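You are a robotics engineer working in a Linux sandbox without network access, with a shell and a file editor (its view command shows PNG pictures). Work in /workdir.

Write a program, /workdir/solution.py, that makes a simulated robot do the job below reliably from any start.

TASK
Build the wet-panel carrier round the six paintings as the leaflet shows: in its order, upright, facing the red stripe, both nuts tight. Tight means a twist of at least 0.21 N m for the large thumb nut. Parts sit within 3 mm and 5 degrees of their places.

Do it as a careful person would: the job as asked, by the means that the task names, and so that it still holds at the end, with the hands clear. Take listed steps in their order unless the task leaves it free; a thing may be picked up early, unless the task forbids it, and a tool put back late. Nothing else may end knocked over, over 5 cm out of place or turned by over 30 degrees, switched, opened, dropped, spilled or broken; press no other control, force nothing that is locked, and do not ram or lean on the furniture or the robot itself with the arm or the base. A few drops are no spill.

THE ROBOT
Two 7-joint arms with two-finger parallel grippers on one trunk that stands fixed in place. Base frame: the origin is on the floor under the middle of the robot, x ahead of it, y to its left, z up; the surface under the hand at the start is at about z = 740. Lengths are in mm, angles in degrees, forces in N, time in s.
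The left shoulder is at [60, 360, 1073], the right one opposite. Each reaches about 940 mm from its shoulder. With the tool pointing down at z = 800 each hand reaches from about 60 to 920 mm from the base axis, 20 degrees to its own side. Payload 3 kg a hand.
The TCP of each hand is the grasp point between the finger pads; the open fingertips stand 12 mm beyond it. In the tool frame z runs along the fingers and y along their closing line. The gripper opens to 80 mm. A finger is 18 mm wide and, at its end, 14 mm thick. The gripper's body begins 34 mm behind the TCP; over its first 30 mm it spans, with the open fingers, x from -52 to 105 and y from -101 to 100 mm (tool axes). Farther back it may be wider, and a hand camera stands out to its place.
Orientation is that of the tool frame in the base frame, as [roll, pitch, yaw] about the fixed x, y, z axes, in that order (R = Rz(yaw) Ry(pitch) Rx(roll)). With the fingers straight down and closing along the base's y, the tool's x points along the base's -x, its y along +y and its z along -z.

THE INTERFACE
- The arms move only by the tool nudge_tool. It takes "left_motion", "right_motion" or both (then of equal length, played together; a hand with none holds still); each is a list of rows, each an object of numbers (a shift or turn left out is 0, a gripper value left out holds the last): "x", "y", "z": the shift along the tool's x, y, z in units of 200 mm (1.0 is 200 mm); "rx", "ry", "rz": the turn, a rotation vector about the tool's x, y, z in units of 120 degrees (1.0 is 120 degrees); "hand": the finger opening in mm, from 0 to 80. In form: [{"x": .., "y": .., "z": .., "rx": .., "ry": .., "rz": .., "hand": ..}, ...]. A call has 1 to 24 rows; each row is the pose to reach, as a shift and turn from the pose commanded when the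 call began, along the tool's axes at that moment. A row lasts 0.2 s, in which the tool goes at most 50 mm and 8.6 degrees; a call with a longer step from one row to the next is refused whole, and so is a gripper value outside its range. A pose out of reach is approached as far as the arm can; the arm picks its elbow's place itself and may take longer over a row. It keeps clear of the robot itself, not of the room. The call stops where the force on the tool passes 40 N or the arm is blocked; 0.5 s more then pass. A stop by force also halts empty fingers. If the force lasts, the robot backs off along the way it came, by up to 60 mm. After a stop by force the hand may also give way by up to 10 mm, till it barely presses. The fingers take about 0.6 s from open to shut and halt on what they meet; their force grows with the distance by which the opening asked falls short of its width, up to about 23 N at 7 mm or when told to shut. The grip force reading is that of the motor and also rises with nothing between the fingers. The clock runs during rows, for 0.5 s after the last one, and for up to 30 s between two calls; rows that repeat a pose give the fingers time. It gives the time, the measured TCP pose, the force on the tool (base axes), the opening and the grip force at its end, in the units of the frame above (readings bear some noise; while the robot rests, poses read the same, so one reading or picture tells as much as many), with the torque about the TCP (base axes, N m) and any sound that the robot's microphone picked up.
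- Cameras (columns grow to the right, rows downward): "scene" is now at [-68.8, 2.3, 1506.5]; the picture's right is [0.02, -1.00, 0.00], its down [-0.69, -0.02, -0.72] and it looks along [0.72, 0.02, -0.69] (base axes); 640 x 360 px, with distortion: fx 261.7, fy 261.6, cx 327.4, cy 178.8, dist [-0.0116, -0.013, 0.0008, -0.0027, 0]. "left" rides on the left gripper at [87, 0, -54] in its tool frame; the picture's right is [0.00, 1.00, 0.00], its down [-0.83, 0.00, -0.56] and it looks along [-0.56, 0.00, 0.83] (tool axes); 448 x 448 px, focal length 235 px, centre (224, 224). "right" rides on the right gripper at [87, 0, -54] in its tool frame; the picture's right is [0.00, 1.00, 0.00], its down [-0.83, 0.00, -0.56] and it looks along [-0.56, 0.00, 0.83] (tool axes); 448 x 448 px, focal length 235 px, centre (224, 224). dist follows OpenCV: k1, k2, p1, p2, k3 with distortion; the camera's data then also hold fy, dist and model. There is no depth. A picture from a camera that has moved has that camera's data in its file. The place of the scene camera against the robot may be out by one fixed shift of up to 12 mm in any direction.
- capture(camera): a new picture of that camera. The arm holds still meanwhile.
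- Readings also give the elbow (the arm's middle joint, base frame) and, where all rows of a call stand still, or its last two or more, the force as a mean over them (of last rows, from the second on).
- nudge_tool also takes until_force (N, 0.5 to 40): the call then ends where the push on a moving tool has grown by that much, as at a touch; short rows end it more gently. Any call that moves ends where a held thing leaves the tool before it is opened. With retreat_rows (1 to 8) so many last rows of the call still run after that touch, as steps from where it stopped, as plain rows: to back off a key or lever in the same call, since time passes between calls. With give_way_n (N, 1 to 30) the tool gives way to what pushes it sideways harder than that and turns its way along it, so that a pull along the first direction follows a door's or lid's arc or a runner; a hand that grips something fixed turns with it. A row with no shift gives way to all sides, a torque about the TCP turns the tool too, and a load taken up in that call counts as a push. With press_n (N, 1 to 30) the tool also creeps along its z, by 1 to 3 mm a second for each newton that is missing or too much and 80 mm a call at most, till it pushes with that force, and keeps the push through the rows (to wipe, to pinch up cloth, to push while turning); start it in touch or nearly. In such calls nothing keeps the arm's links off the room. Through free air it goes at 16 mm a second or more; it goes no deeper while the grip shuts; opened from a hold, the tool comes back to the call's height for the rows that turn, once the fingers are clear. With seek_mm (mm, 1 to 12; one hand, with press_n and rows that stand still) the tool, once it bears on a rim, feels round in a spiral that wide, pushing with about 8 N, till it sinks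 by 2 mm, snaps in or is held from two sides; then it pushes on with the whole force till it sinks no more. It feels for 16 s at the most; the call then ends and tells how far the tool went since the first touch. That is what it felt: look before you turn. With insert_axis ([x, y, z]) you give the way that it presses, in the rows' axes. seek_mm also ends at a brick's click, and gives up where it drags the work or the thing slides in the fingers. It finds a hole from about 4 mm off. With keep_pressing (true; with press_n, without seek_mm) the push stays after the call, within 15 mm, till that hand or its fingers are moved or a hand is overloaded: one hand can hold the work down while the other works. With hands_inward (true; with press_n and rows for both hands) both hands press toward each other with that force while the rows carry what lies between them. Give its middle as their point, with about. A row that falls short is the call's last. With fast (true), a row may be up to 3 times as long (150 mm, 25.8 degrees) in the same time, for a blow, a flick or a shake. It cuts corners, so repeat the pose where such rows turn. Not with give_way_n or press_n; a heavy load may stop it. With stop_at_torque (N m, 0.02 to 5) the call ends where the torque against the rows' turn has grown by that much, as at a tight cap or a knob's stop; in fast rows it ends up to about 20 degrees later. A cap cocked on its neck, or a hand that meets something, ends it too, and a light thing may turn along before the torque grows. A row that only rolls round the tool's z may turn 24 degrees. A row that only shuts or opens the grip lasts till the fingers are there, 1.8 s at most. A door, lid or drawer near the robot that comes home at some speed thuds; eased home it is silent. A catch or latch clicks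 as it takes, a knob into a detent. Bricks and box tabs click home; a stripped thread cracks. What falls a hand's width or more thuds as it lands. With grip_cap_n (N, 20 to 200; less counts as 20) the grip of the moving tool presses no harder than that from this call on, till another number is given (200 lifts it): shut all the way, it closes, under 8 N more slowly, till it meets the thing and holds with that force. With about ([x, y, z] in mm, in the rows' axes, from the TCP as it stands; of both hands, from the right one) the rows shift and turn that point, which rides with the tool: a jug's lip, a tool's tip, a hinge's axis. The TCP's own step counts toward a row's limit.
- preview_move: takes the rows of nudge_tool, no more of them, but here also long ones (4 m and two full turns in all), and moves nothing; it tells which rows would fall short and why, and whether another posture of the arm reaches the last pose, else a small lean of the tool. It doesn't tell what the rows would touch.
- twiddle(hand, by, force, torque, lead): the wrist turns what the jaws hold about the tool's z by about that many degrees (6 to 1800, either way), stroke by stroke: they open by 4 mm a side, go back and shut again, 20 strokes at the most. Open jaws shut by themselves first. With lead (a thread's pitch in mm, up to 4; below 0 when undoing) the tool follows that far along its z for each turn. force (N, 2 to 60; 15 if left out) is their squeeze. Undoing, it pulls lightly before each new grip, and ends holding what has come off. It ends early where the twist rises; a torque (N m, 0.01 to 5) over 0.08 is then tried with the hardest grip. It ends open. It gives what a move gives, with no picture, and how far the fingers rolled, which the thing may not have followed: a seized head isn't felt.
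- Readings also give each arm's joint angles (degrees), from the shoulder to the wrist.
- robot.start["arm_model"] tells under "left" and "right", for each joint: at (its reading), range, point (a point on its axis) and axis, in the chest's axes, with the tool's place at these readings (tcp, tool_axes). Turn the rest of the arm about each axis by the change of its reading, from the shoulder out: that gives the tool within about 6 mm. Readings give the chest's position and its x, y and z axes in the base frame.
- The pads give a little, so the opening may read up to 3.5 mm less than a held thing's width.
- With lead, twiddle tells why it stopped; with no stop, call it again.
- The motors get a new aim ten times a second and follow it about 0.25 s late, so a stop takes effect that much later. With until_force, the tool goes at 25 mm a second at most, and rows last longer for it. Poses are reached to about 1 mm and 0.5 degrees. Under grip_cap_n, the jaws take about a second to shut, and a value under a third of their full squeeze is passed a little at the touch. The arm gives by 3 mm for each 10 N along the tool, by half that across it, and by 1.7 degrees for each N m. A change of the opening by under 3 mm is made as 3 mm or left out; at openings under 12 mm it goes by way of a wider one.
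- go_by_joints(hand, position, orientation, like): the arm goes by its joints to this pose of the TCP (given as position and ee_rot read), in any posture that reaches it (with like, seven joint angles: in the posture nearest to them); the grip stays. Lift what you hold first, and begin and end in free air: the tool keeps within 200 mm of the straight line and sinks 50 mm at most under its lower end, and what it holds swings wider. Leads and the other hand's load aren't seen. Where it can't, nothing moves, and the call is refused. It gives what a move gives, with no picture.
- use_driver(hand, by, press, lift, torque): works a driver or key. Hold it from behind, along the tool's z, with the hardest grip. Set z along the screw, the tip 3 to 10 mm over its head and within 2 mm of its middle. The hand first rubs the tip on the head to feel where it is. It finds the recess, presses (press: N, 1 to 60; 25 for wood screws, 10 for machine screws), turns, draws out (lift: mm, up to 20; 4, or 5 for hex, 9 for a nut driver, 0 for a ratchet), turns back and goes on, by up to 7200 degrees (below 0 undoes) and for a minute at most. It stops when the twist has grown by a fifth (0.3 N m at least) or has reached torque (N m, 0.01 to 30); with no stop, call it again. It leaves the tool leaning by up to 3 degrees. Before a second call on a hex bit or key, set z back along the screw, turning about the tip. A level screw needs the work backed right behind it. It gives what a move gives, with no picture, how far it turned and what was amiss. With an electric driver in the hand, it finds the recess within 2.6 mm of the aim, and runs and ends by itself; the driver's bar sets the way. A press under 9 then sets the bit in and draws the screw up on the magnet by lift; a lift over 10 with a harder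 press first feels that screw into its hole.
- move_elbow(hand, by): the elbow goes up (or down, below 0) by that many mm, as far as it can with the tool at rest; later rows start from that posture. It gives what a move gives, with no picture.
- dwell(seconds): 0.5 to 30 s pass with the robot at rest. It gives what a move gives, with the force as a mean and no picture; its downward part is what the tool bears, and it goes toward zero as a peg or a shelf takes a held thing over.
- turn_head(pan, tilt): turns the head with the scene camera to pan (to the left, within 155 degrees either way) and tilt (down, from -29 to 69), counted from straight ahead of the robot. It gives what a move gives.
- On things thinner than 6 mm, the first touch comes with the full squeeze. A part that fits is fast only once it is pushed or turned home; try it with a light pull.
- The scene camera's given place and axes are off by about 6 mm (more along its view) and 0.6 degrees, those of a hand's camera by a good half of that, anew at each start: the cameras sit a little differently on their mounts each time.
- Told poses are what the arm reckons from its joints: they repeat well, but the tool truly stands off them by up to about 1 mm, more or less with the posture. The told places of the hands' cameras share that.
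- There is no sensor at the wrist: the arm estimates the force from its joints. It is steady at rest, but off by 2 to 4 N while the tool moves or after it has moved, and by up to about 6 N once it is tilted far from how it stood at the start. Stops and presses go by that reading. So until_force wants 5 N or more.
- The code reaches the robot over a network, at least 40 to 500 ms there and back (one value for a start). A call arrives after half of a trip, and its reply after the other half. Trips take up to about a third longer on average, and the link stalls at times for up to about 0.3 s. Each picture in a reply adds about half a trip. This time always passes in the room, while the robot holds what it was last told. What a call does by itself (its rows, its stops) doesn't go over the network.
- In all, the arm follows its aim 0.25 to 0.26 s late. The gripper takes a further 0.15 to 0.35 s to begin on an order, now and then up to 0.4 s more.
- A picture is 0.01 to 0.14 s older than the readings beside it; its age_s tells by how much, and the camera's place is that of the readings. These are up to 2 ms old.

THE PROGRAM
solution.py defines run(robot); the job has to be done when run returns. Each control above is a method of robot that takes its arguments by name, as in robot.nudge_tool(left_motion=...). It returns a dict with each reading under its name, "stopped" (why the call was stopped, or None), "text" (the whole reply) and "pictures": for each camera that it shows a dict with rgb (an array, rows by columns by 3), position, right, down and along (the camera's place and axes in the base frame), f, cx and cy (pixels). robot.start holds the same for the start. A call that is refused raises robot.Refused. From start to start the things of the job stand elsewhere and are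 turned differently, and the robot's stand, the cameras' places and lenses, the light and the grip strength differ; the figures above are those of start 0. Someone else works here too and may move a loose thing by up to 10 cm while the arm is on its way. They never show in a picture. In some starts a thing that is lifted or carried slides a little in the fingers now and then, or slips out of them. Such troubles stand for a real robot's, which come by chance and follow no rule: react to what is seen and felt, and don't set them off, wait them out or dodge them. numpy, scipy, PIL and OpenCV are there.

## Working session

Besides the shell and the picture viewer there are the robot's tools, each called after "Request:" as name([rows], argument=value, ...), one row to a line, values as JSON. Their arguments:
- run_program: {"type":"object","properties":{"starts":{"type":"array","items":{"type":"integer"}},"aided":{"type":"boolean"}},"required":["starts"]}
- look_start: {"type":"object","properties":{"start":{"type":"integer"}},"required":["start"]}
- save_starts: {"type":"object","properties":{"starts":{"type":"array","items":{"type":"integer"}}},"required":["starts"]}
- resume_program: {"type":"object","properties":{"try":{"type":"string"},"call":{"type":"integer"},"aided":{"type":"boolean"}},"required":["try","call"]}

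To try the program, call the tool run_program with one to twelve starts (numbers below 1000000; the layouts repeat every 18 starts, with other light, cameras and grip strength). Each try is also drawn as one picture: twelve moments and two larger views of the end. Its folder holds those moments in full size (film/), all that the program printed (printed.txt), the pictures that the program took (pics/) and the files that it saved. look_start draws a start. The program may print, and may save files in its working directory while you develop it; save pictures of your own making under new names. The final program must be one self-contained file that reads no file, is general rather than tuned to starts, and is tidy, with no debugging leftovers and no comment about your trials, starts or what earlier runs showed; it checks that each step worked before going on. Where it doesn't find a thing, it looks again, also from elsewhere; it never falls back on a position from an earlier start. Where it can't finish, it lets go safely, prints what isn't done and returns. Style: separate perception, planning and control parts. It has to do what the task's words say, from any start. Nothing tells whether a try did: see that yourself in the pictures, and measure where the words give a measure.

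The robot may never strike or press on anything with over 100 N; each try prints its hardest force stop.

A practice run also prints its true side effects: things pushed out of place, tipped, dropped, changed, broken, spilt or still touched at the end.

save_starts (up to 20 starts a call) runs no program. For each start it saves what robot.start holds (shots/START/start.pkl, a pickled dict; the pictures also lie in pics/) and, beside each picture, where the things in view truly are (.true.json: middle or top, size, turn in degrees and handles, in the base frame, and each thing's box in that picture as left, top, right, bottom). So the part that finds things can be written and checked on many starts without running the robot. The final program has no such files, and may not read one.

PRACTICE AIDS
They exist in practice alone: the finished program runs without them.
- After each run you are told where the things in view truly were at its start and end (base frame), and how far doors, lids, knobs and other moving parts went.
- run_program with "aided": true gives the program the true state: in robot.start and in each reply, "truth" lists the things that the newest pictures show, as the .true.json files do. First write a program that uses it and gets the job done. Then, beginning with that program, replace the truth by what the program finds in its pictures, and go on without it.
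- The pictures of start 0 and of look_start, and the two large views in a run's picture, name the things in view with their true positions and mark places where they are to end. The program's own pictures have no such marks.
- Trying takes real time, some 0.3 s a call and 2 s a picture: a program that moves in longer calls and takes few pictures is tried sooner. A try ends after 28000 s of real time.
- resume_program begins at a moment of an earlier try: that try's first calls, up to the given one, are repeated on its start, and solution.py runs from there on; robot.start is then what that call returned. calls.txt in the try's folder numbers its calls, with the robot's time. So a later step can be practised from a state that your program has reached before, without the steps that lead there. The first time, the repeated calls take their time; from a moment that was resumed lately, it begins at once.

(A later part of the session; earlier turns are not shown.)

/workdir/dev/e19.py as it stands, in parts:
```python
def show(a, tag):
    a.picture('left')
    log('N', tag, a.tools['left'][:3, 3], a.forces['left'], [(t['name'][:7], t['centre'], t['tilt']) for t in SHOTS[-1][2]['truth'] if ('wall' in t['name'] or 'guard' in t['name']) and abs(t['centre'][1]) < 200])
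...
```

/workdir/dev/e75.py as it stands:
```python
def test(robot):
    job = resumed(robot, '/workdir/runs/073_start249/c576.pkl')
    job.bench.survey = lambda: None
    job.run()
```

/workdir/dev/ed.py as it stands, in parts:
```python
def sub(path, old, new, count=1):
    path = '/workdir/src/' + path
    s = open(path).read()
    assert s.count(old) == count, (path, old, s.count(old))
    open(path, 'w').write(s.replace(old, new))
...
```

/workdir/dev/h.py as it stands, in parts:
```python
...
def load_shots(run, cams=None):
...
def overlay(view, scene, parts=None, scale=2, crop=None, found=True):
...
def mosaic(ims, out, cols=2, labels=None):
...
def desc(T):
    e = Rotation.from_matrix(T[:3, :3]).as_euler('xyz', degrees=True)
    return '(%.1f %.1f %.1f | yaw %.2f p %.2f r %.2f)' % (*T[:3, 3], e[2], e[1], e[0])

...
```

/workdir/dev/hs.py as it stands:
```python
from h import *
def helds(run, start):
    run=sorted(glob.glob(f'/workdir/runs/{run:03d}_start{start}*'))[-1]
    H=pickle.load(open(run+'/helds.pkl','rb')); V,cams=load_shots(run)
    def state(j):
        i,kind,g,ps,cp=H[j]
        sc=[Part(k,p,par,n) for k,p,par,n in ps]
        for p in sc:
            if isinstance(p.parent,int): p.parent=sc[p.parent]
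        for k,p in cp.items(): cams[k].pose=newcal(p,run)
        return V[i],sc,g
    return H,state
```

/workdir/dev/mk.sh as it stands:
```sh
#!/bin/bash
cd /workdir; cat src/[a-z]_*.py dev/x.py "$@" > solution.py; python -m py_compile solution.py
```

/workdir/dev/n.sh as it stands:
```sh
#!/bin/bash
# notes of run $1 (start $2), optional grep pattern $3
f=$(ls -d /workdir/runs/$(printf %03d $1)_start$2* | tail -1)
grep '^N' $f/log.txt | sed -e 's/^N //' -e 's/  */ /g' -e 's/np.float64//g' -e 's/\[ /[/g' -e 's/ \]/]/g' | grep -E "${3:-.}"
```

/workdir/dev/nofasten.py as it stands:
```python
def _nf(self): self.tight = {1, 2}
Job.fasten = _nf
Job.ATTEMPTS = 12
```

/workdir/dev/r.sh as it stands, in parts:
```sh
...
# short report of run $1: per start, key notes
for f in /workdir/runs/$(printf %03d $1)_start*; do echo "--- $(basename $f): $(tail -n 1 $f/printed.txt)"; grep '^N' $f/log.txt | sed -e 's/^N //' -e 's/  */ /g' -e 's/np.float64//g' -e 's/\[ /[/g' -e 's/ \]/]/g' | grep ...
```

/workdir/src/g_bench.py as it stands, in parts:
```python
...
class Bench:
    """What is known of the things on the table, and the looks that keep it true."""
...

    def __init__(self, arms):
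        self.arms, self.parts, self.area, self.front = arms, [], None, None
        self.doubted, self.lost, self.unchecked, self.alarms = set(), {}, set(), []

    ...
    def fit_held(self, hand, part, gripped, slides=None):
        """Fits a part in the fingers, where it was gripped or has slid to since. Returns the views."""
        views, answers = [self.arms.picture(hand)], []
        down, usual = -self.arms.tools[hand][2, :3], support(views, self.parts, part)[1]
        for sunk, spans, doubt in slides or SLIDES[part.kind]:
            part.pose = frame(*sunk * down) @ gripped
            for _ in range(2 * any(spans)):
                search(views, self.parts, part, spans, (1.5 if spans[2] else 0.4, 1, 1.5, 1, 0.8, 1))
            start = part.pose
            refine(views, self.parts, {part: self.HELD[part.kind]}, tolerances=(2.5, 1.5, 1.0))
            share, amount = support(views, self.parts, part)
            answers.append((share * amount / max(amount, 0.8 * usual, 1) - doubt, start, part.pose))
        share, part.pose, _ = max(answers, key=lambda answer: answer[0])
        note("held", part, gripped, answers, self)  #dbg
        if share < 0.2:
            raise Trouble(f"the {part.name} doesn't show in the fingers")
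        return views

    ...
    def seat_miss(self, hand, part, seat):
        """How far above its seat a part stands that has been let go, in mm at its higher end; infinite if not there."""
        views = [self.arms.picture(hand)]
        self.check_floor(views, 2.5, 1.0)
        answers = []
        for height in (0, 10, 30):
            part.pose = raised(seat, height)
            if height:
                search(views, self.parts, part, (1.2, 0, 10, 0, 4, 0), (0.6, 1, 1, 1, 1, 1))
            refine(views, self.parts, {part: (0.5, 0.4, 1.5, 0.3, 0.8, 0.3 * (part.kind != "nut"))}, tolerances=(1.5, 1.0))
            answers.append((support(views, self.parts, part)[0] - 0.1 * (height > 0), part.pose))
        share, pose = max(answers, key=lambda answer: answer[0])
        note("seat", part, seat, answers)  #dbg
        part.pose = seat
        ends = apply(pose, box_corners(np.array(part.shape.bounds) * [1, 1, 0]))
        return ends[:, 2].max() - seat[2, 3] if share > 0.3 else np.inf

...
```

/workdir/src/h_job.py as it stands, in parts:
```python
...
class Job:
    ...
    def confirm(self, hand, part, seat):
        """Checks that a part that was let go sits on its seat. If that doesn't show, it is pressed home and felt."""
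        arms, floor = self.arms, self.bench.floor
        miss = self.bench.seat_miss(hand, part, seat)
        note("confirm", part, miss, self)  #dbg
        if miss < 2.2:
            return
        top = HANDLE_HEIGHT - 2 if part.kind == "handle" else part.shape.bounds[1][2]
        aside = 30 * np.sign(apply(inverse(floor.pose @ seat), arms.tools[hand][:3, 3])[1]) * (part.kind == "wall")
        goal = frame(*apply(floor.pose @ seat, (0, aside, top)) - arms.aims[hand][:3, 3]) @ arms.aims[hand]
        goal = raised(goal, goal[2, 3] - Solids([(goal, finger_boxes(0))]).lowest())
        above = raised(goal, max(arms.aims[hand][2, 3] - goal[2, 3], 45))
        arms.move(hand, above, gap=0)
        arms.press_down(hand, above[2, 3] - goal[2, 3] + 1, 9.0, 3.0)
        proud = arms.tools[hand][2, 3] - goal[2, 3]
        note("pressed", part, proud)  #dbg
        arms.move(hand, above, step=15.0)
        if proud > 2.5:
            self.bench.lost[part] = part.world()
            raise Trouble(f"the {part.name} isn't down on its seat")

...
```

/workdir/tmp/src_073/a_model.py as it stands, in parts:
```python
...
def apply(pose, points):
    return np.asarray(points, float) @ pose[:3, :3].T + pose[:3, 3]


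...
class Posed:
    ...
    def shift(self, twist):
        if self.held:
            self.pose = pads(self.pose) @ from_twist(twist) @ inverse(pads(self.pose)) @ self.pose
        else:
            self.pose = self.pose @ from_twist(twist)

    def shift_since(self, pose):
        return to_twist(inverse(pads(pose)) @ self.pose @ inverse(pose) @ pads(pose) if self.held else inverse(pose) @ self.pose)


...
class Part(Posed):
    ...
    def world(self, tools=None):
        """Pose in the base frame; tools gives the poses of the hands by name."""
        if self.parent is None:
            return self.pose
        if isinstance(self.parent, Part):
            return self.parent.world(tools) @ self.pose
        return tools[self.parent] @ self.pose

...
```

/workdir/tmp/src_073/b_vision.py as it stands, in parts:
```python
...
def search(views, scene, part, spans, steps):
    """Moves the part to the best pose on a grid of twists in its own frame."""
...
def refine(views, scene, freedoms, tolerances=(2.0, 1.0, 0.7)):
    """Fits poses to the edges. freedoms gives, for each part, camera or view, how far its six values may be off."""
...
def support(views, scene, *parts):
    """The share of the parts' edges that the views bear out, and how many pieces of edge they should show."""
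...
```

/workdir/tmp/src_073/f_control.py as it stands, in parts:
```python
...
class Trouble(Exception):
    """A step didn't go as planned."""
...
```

View /workdir/runs/076_start249/film.png

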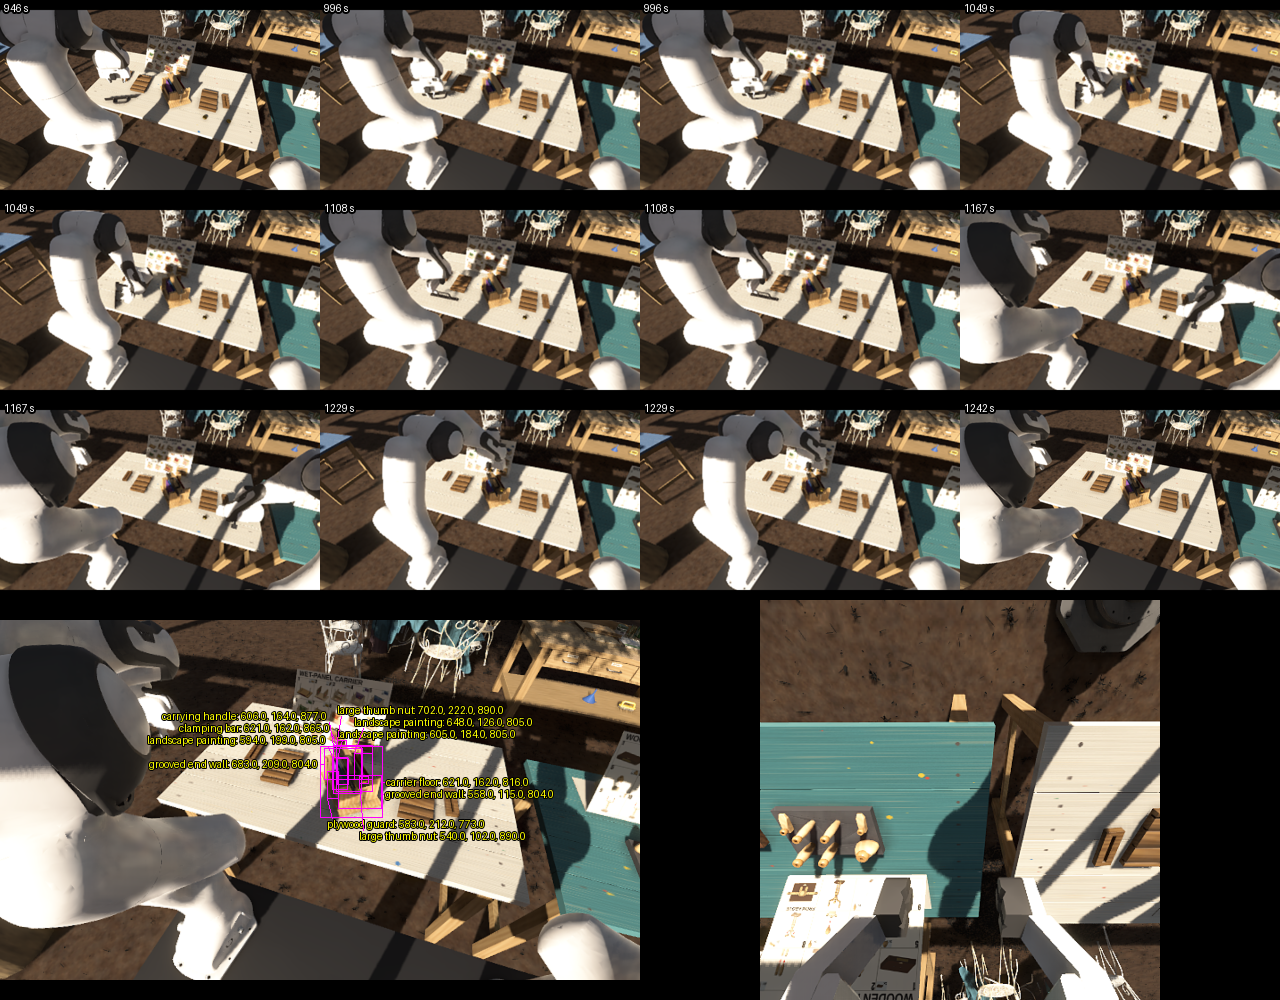

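```bash
cd /workdir/dev; cat > t137.py <<'E'
from hs import *
H,state=helds(76,249)
ims=[]
for j in (0,1,2,3):
    v,sc,g=state(j); p=[q for q in sc if q.held][0]; ims.append(overlay(v,sc,[p],1))
    if j in (1,2):
        out=[]
        for roll in range(-48,49,8):
            p.pose=g; p.shift(np.array([0,0,0,roll,0,0.]))
            search([v],sc,p,(2,0,3,4,0,0),(.5,1,1,1,1,1)); refine([v],sc,{p:Bench.HELD['handle']},tolerances=(2.5,1.5,1)); s=support([v],sc,p); out.append((roll,round(s[0],2),round(s[1]),p.pose))
        print([o[:3] for o in out]); p.pose=max(out,key=lambda o:o[1])[3]; print(p.shift_since(g),support([v],sc,p)); ims.append(overlay(v,sc,[p],1))
V,c=load_shots('/workdir/runs/076_start249'); ims.append(overlay(V[H[3][0]+1],sc,[],1))
mosaic(ims,'../tmp/m1.png',4)
E
OMP_NUM_THREADS=1 python t137.py; cd ..; for r in runs/07[123]_start*; do grep -E '^N seat ' $r/log.txt; done | sed 's/np.float64//g' | awk '{k=$3; if ($4=="painting") {k=$4; v=$5} else v=$4; gsub(/[\[\(,]/,"",v); print k, v}' | sort -k1,1 -k2,2n | awk '{a[$1]=a[$1]" "$2} END {for (k in a) print k, substr(a[k],1,150)}'
```

```text
[(-48, np.float64(0.19), 52), (-40, np.float64(0.18), 47), (-32, np.float64(0.34), 28), (-24, np.float64(0.34), 30), (-16, np.float64(0.41), 35), (-8, np.float64(0.48), 51), (0, np.float64(0.4), 51), (8, np.float64(0.38), 44), (16, np.float64(0.38), 33), (24, np.float64(0.28), 30), (32, np.float64(0.29), 36), (40, np.float64(0.26), 42), (48, np.float64(0.39), 50)]
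[-0.07  0.35 -1.07 -5.83 -0.07 -0.45] (np.float64(0.4811990739849311), np.float64(50.74194035426077))
[(-48, np.float64(0.2), 50), (-40, np.float64(0.27), 49), (-32, np.float64(0.39), 43), (-24, np.float64(0.51), 39), (-16, np.float64(0.44), 40), (-8, np.float64(0.53), 45), (0, np.float64(0.45), 52), (8, np.float64(0.66), 47), (16, np.float64(0.52), 33), (24, np.float64(0.51), 33), (32, np.float64(0.38), 33), (40, np.float64(0.39), 48), (48, np.float64(0.27), 48)]
[-1.33  0.15  1.76  7.82  0.08 -0.22] (np.float64(0.6555410598647725), np.float64(46.70988786875978))
painting  0.72 0.75 0.77 0.77 0.78 0.78 0.78 0.8 0.8 0.81 0.81 0.81 0.82 0.82 0.82 0.82 0.82 0.83 0.84 0.85 0.85 0.85 0.85 0.85 0.85 0.85 0.86 0.86 0.86 0.87 0
guard  0.62 0.81 0.82 0.83 0.84 0.85 0.85 0.85 0.86 0.86 0.86 0.86 0.86 0.87 0.87 0.87 0.87 0.88 0.88 0.88 0.89 0.89 0.89 0.89 0.89 0.89 0.89 0.9 0.9 0.9 0.
wall  0.22 0.47 0.63 0.68 0.69 0.69 0.69 0.69 0.7 0.7 0.71 0.72 0.74 0.74 0.75 0.76 0.76 0.76 0.76 0.76 0.76 0.76 0.77 0.78 0.78 0.78 0.79 0.79 0.79 0.79 0
handle  0.82 0.85 0.87 0.88 0.88 0.88 0.89 0.89 0.9 0.91 0.91 0.91 0.91 0.91 0.92 0.92 0.92 0.92 0.93 0.93 0.93 0.93 0.93 0.93 0.94 0.94 0.94 0.94 0.97 0.97 
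bar  0.74 0.75 0.75 0.81 0.82 0.83 0.83 0.84 0.85 0.86 0.86 0.86 0.86 0.86 0.86 0.87 0.87 0.87 0.88 0.88 0.89 0.89 0.9 0.9 0.9 0.91 0.91 0.92 0.93 0.94 0.
```

View /workdir/tmp/m1.png

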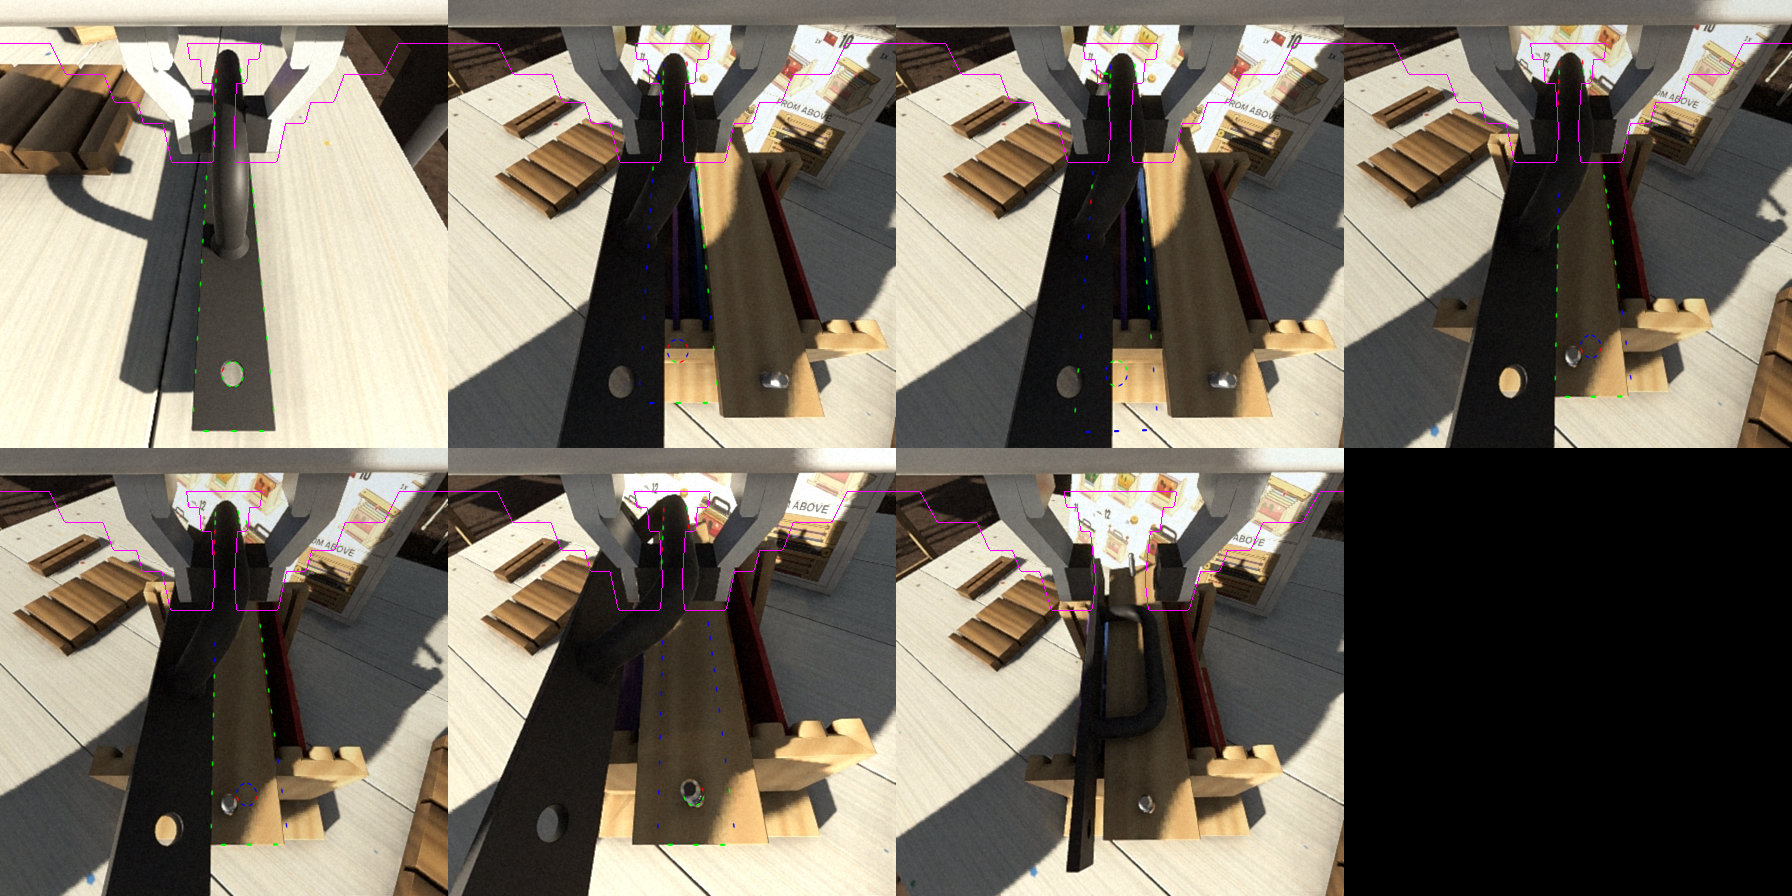

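```bash
cd /workdir/dev; cat > t137.py <<'E'
from hs import *
H,state=helds(76,249)
ims=[]
for j in (1,2):
    v,sc,g=state(j); p=[q for q in sc if q.held][0]; g=H[1][2]
    T=[t for t in v.truth if 'handle' in t['name']][0]; print(T, desc(v.tools['left']))
    out=[]
    for roll in (-45,-30,-15,15,30,45):
      for x in (-16,0,16):
        p.pose=g; p.shift(np.array([x,0,0,roll,0,0.]))
        for _ in range(2): search([v],sc,p,(9,0,6,8,4,0),(1.5,1,1.5,1,.8,1))
        refine([v],sc,{p:Bench.HELD['handle']},tolerances=(2.5,1.5,1)); s=support([v],sc,p); out.append((roll,float(round(s[0],2)),round(s[1]),p.pose))
    print([o[:3] for o in out])
    for o in sorted(out,key=lambda o:-o[1])[:2]:
        p.pose=o[3]; print(p.shift_since(g),support([v],sc,p),apply(p.world(v.tools),(0,0,27))); ims.append(overlay(v,sc,[p],1))
mosaic(ims,'../tmp/m1.png',4)
E
OMP_NUM_THREADS=1 python t137.py; cd ..; for r in runs/07[123]_start*; do grep -E '^N (held|hold) ' $r/log.txt; done | sed -e 's/\[ */[/g' -e 's/ *\]/]/g' | awk '{k=$3; if ($4=="painting") {k=$4; v=$8} else v=$7; gsub(/[\]\[\(,]/,"",v); print k, v}' | sort -k1,1 -k2,2n | awk '{a[$1]=a[$1]" "$2; n[$1]++} END {for (k in a) print k, n[k], substr(a[k],1,150)}'
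```

```text
{'name': 'carrying handle', 'centre': [589.0, 206.0, 945.0], 'size': [232.0, 26.0, 55.0], 'yaw': -142.0, 'tilt': 28, 'foot_top_z': [903.0, 987.0]} (582.6 190.0 959.8 | yaw -143.13 p 0.03 r 179.88)
[(-45, 0.37, 50), (-45, 0.3, 40), (-45, 0.31, 28), (-30, 0.35, 35), (-30, 0.75, 23), (-30, 0.84, 12), (-15, 0.5, 36), (-15, 0.4, 37), (-15, 0.65, 28), (15, 0.56, 42), (15, 0.46, 57), (15, 0.36, 37), (30, 0.62, 34), (30, 0.58, 34), (30, 0.41, 30), (45, 0.3, 34), (45, 0.55, 34), (45, 0.57, 13)]
[ 20.36   0.06  -9.55 -23.84   2.87   0.78] (np.float64(0.8351828361792032), np.float64(11.549999999999999)) [573.01 192.4  951.28]
[  1.24   0.1   -9.27 -23.98   1.78   0.46] (np.float64(0.7527097963234386), np.float64(23.193951795293533)) [588.51 204.15 951.31]
{'name': 'carrying handle', 'centre': [609.0, 164.0, 930.0], 'size': [232.0, 26.0, 55.0], 'yaw': -142.0, 'tilt': 29, 'foot_top_z': [888.0, 972.0]} (603.1 148.4 944.8 | yaw -143.14 p 0.06 r 179.89)
[(-45, 0.39, 52), (-45, 0.4, 39), (-45, 0.37, 34), (-30, 0.51, 40), (-30, 0.81, 26), (-30, 0.62, 15), (-15, 0.42, 35), (-15, 0.48, 51), (-15, 0.46, 20), (15, 0.69, 52), (15, 0.71, 51), (15, 0.57, 34), (30, 0.5, 36), (30, 0.51, 32), (30, 0.18, 29), (45, 0.48, 38), (45, 0.39, 48), (45, 0.27, 57)]
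[  1.56   0.11 -10.74 -26.11   1.09   0.26] (np.float64(0.8107086675288754), np.float64(25.83037421234741)) [608.47 163.02 938.21]
[-7.94  0.07  5.65  7.74 -0.45  0.09] (np.float64(0.7079032793336787), np.float64(50.95814075234587)) [623.04 160.26 920.45]
painting 818  0.24 0.26 0.36 0.38 0.4 0.4 0.43 0.44 0.45 0.47 0.48 0.51 0.53 0.54 0.54 0.55 0.56 0.57 0.58 0.59 0.6 0.61 0.61 0.62 0.62 0.63 0.66 0.66 0.68 0.68 0.
guard 407  0.09 0.14 0.27 0.28 0.29 0.34 0.36 0.4 0.46 0.48 0.49 0.51 0.51 0.52 0.52 0.53 0.55 0.57 0.58 0.58 0.58 0.59 0.59 0.59 0.6 0.61 0.61 0.61 0.61 0.62 0
nut 225  0.14 0.58 0.59 0.6 0.61 0.62 0.62 0.65 0.65 0.68 0.68 0.69 0.7 0.7 0.7 0.71 0.71 0.74 0.74 0.74 0.74 0.74 0.76 0.77 0.78 0.78 0.78 0.79 0.79 0.79 0.7
wall 521  0.29 0.29 0.32 0.34 0.37 0.38 0.39 0.4 0.4 0.41 0.42 0.42 0.42 0.43 0.43 0.43 0.44 0.45 0.45 0.45 0.45 0.46 0.47 0.47 0.49 0.49 0.49 0.49 0.5 0.5 0.5
handle 159  0.75 0.77 0.79 0.8 0.8 0.81 0.81 0.81 0.81 0.82 0.82 0.84 0.84 0.85 0.85 0.85 0.85 0.85 0.86 0.86 0.86 0.86 0.86 0.86 0.86 0.87 0.87 0.87 0.87 0.88 0
bar 195  0.59 0.63 0.68 0.69 0.7 0.7 0.71 0.71 0.72 0.72 0.72 0.73 0.73 0.74 0.74 0.74 0.75 0.75 0.75 0.76 0.76 0.76 0.76 0.77 0.77 0.77 0.77 0.78 0.78 0.78 0
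```

View /workdir/tmp/m1.png

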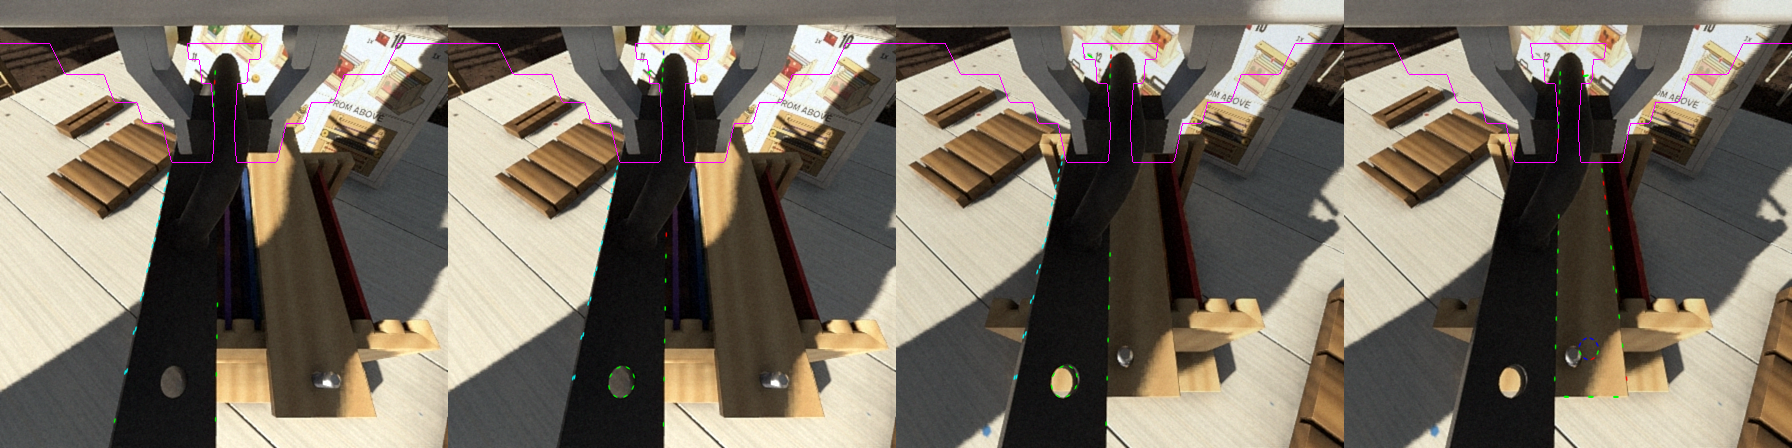

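```bash
cd /workdir/dev; python - <<'E'
from ed import *
sub('g_bench.py','''        if share < 0.2:
            raise Trouble(f"the {part.name} doesn't show in the fingers")''','''        if share < self.SHOWN.get(part.kind, 0.2):
            raise Trouble(f"it doesn't show how the {part.name} hangs in the fingers")''')
sub('g_bench.py','''
    def __init__(self, arms):''','''    # The share of a held part's edges that has to show. Behind the long parts lie many edges that run as theirs do.
    SHOWN = {"bar": 0.45, "handle": 0.62}

    def __init__(self, arms):''')
sub('g_bench.py','if share > 0.3 else np.inf','if share > 0.5 else np.inf')
sub('h_job.py','''goal[2, 3] + 1, 9.0, 3.0)''','''goal[2, 3] + 6, 9.0, 3.0)''')
sub('h_job.py','''        if proud > 2.5:
''','''        if not -4 < proud < 2.5:
''')
E
sed -n 20,40p ../src/g_bench.py; cd ..; dev/mk.sh dev/y.py dev/nofasten.py dev/cont.py dev/e75.py
```

```text
class Bench:
    """What is known of the things on the table, and the looks that keep it true."""

    # Poses of the left hand to look over the table from: x, y, z, yaw and lean. The right hand's mirror them.
    TOURS = (((470, 480, 1080, 0, -15), (700, 540, 1080, -60, -15), (720, 270, 1080, -80, -15),
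              (470, 140, 1080, -20, -15), (640, 140, 1080, 70, -15), (600, 230, 1110, -15, 15)),
             ((560, 600, 1060, -45, -10), (760, 420, 1060, -130, -15), (560, 300, 1060, 0, -25),
              (660, 150, 1060, -40, -12), (480, 200, 1060, -75, -15), (620, 330, 1060, 90, -15)))
    TILES = list(itertools.product((500, 820), range(-560, 561, 280)))
    # How far the six values of a pose may be off: for a part in its holder, in the fingers, and on the floor.
    PLAY = {"wall": (0.3, 0.5, 0, 0, 0, 0.3), "guard": (3, 0.4, 0, 1.5, 0, 0.4), "painting": (3, 0.4, 0, 1.5, 0, 0.4)}
    HELD = {"wall": (2, 0.4, 2, 0.7, 2, 0.6), "guard": (0.15, 0.3, 0.2, 0.5, 0.2, 0.5), "painting": (1.2, 0.2, 1, 0.5, 0.8, 0.5),
            "bar": (1, 0.3, 1, 0.5, 1, 0.3), "handle": (1, 0.3, 1, 0.5, 1, 0.3), "nut": (0.6, 0.2, 0.35, 0.1, 0.7, 0)}
    SEATED = {"wall": (0.4, 0.3, 0.1, 0.1, 0.3, 0.1), "bar": (0.7, 0.7, 0.1, 0, 0, 0.4), "handle": (0.7, 0.7, 0.1, 0, 0, 0.4)}
    # The share of a held part's edges that has to show. Behind the long parts lie many edges that run as theirs do.
    SHOWN = {"bar": 0.45, "handle": 0.62}

    def __init__(self, arms):
        self.arms, self.parts, self.area, self.front = arms, [], None, None
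        self.doubted, self.lost, self.unchecked, self.alarms = set(), {}, set(), []
```

Request:
resume_program(try="073_start249", call=576, aided=true)

```text
start 249: the program ran to its end; ended at 1251 s after 178 calls; force stops 0; side effects: none; picture: runs/077_start249/film.png
truly, at the start (base frame, mm): carrier floor middle [639.0, 237.0, 816.0], turned 12.0 degrees; grooved end wall middle [708.0, 619.0, 805.0], turned -85.0 degrees; plywood guard middle [574.0, 455.0, 763.0], turned -88.0 degrees; grooved end wall middle [671.0, -220.0, 805.0], turned 96.0 degrees; plywood guard middle [559.0, -96.0, 763.0], turned -91.0 degrees; landscape painting middle [659.0, -97.0, 795.0], turned -91.0 degrees; landscape painting middle [614.0, 456.0, 795.0], turned -88.0 degrees; landscape painting middle [719.0, -98.0, 795.0], turned -91.0 degrees; landscape painting middle [734.0, 460.0, 795.0], turned -88.0 degrees; landscape painting middle [599.0, -96.0, 795.0], turned -91.0 degrees; landscape painting middle [674.0, 458.0, 795.0], turned -88.0 degrees; clamping bar middle [435.0, 245.0, 746.0], turned 80.0 degrees; carrying handle middle [461.0, 542.0, 767.0], turned 111.0 degrees; large thumb nut middle [475.0, -88.0, 747.0], turned -112.0 degrees; large thumb nut middle [495.0, -242.0, 747.0], turned -27.0 degrees; slotted drying block middle [639.0, -97.0, 750.0], turned -91.0 degrees
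truly, at the end (base frame, mm): carrier floor middle [621.0, 162.0, 816.0], turned 37.0 degrees; grooved end wall middle [683.0, 209.0, 804.0], turned -143.0 degrees; plywood guard middle [583.0, 212.0, 773.0], turned 37.0 degrees; grooved end wall middle [558.0, 115.0, 804.0], turned 37.0 degrees; plywood guard middle [659.0, 111.0, 773.0], turned -143.0 degrees; landscape painting middle [594.0, 199.0, 805.0], turned 37.0 degrees; landscape painting middle [605.0, 184.0, 805.0], turned 37.0 degrees; landscape painting middle [627.0, 155.0, 805.0], turned 37.0 degrees; landscape painting middle [637.0, 141.0, 805.0], turned 37.0 degrees; landscape painting middle [648.0, 126.0, 805.0], turned 37.0 degrees; clamping bar middle [621.0, 162.0, 865.0], turned 37.0 degrees; carrying handle middle [621.0, 163.0, 898.0], turned -143.0 degrees; large thumb nut middle [702.0, 222.0, 890.0], turned 61.0 degrees; large thumb nut middle [540.0, 102.0, 890.0], turned 11.0 degrees
```

```bash
cd /workdir; dev/n.sh 77 249 | cut -c1-170 | head -24; dev/mk.sh dev/y.py dev/nofasten.py; cp -r src tmp/src_078
```

```text
fallen handle True views 4 None [432. 528. 750.] tilt 99 [(227, 0.87), (225, 0.87)] [] T d[-1.4 -0.8 -1.3] yaw 0.4 tilt 99
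== rescue call 19 Carry ('left', '(458.26 588.05 753.74 | yaw 30.01 p 0.07 r 98.68)')
fallen handle True views 4 None [472. 566. 750.] tilt 100 [(184, 0.82), (184, 0.82)] [] T d[0.4 -0.6 -0.9] yaw 0.3 tilt 99
== rescue call 50 Carry ('left', '(485.43 521.84 744.54 | yaw -89.92 p -0.03 r 20.13)')
fallen handle True views 4 None [478. 524. 766.] tilt 0 [(197, 0.86), (197, 0.86)] [] T d[-0. -0.9 1.3] yaw 0.3 tilt 0
== choice handle left 0.3 (0, 0) call 81
sight handle base [0.5 -0. 0.1] own [0.86 86.52] T d[-0. -0.4 1.3] yaw 0.3 tilt 0
along handle 0.3
hold handle k 0 [0.91 0.91] [0.4 0.8 -0.2] T d[-0.3 -0.6 2.1] yaw 0.3 tilt 0
hold handle k 0 [0.98 0.98] [0.1 0.6 0.1] T d[1. 0.5 2.1] yaw 0.1 tilt 0
over handle [0.2 0. 0.5 0.2 -0.1 0.1] 0.97 base [-0.4 0. -0.1] T d[0.9 0.6 1.8] yaw 0.2 tilt 0
hold handle k 0 [0.91 0.91] [0.6 0.5 -0.4] T d[1.1 0.3 1.6] yaw 0.2 tilt 0
over handle [0.6 0.1 1. 0.2 -0.5 0.1] 0.9 base [-0.1 -0.3 0.1] T d[1. 0.4 2.1] yaw 0.2 tilt 0
caught handle -0.0
hold handle k 0 [0.91 0.91] [0.4 0.2 -0.5] T d[0.2 0.1 1.5] yaw 0.3 tilt 0
over handle [0.4 0.1 0.8 0.3 -0.5 0.2] 0.9 base [-0.1 -0.2 0.] T d[0.1 0.1 2.1] yaw 0.3 tilt 0
lowered handle 0.2 0.1 [0.4 -0.]
seat handle [(0.9, [-0.6, 0.0]), (0.8, [-0.5, 0.1]), (0.37, [16.4, -4.7])]
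confirm handle -0.5 T d[0.4 0. 1.3] yaw 0.2 tilt 0
== choice nut right 0.3 (0, 0) call 113
sight nut base [-0.2 0.3 0.] own [0.81 21.07] T d[-0.6 0.1 0.] yaw -27.0 tilt 0
hold nut k 0 [0.89 0.89] [0.3 -0.2 -0.4] T d[-0.5 0. 0.4] yaw -26.9 tilt 0
hold nut k 0 [0.83 0.83] [0.3 -0.3 -0.5] T d[-0.5 -0.1 0.] yaw -26.9 tilt 0
over nut [0.3 -0. -0.1 0. -0.3 -0.] 0.83 base [0.1 0. -0.] T d[-0.5 -0.2 0.2] yaw -26.9 tilt 0
```

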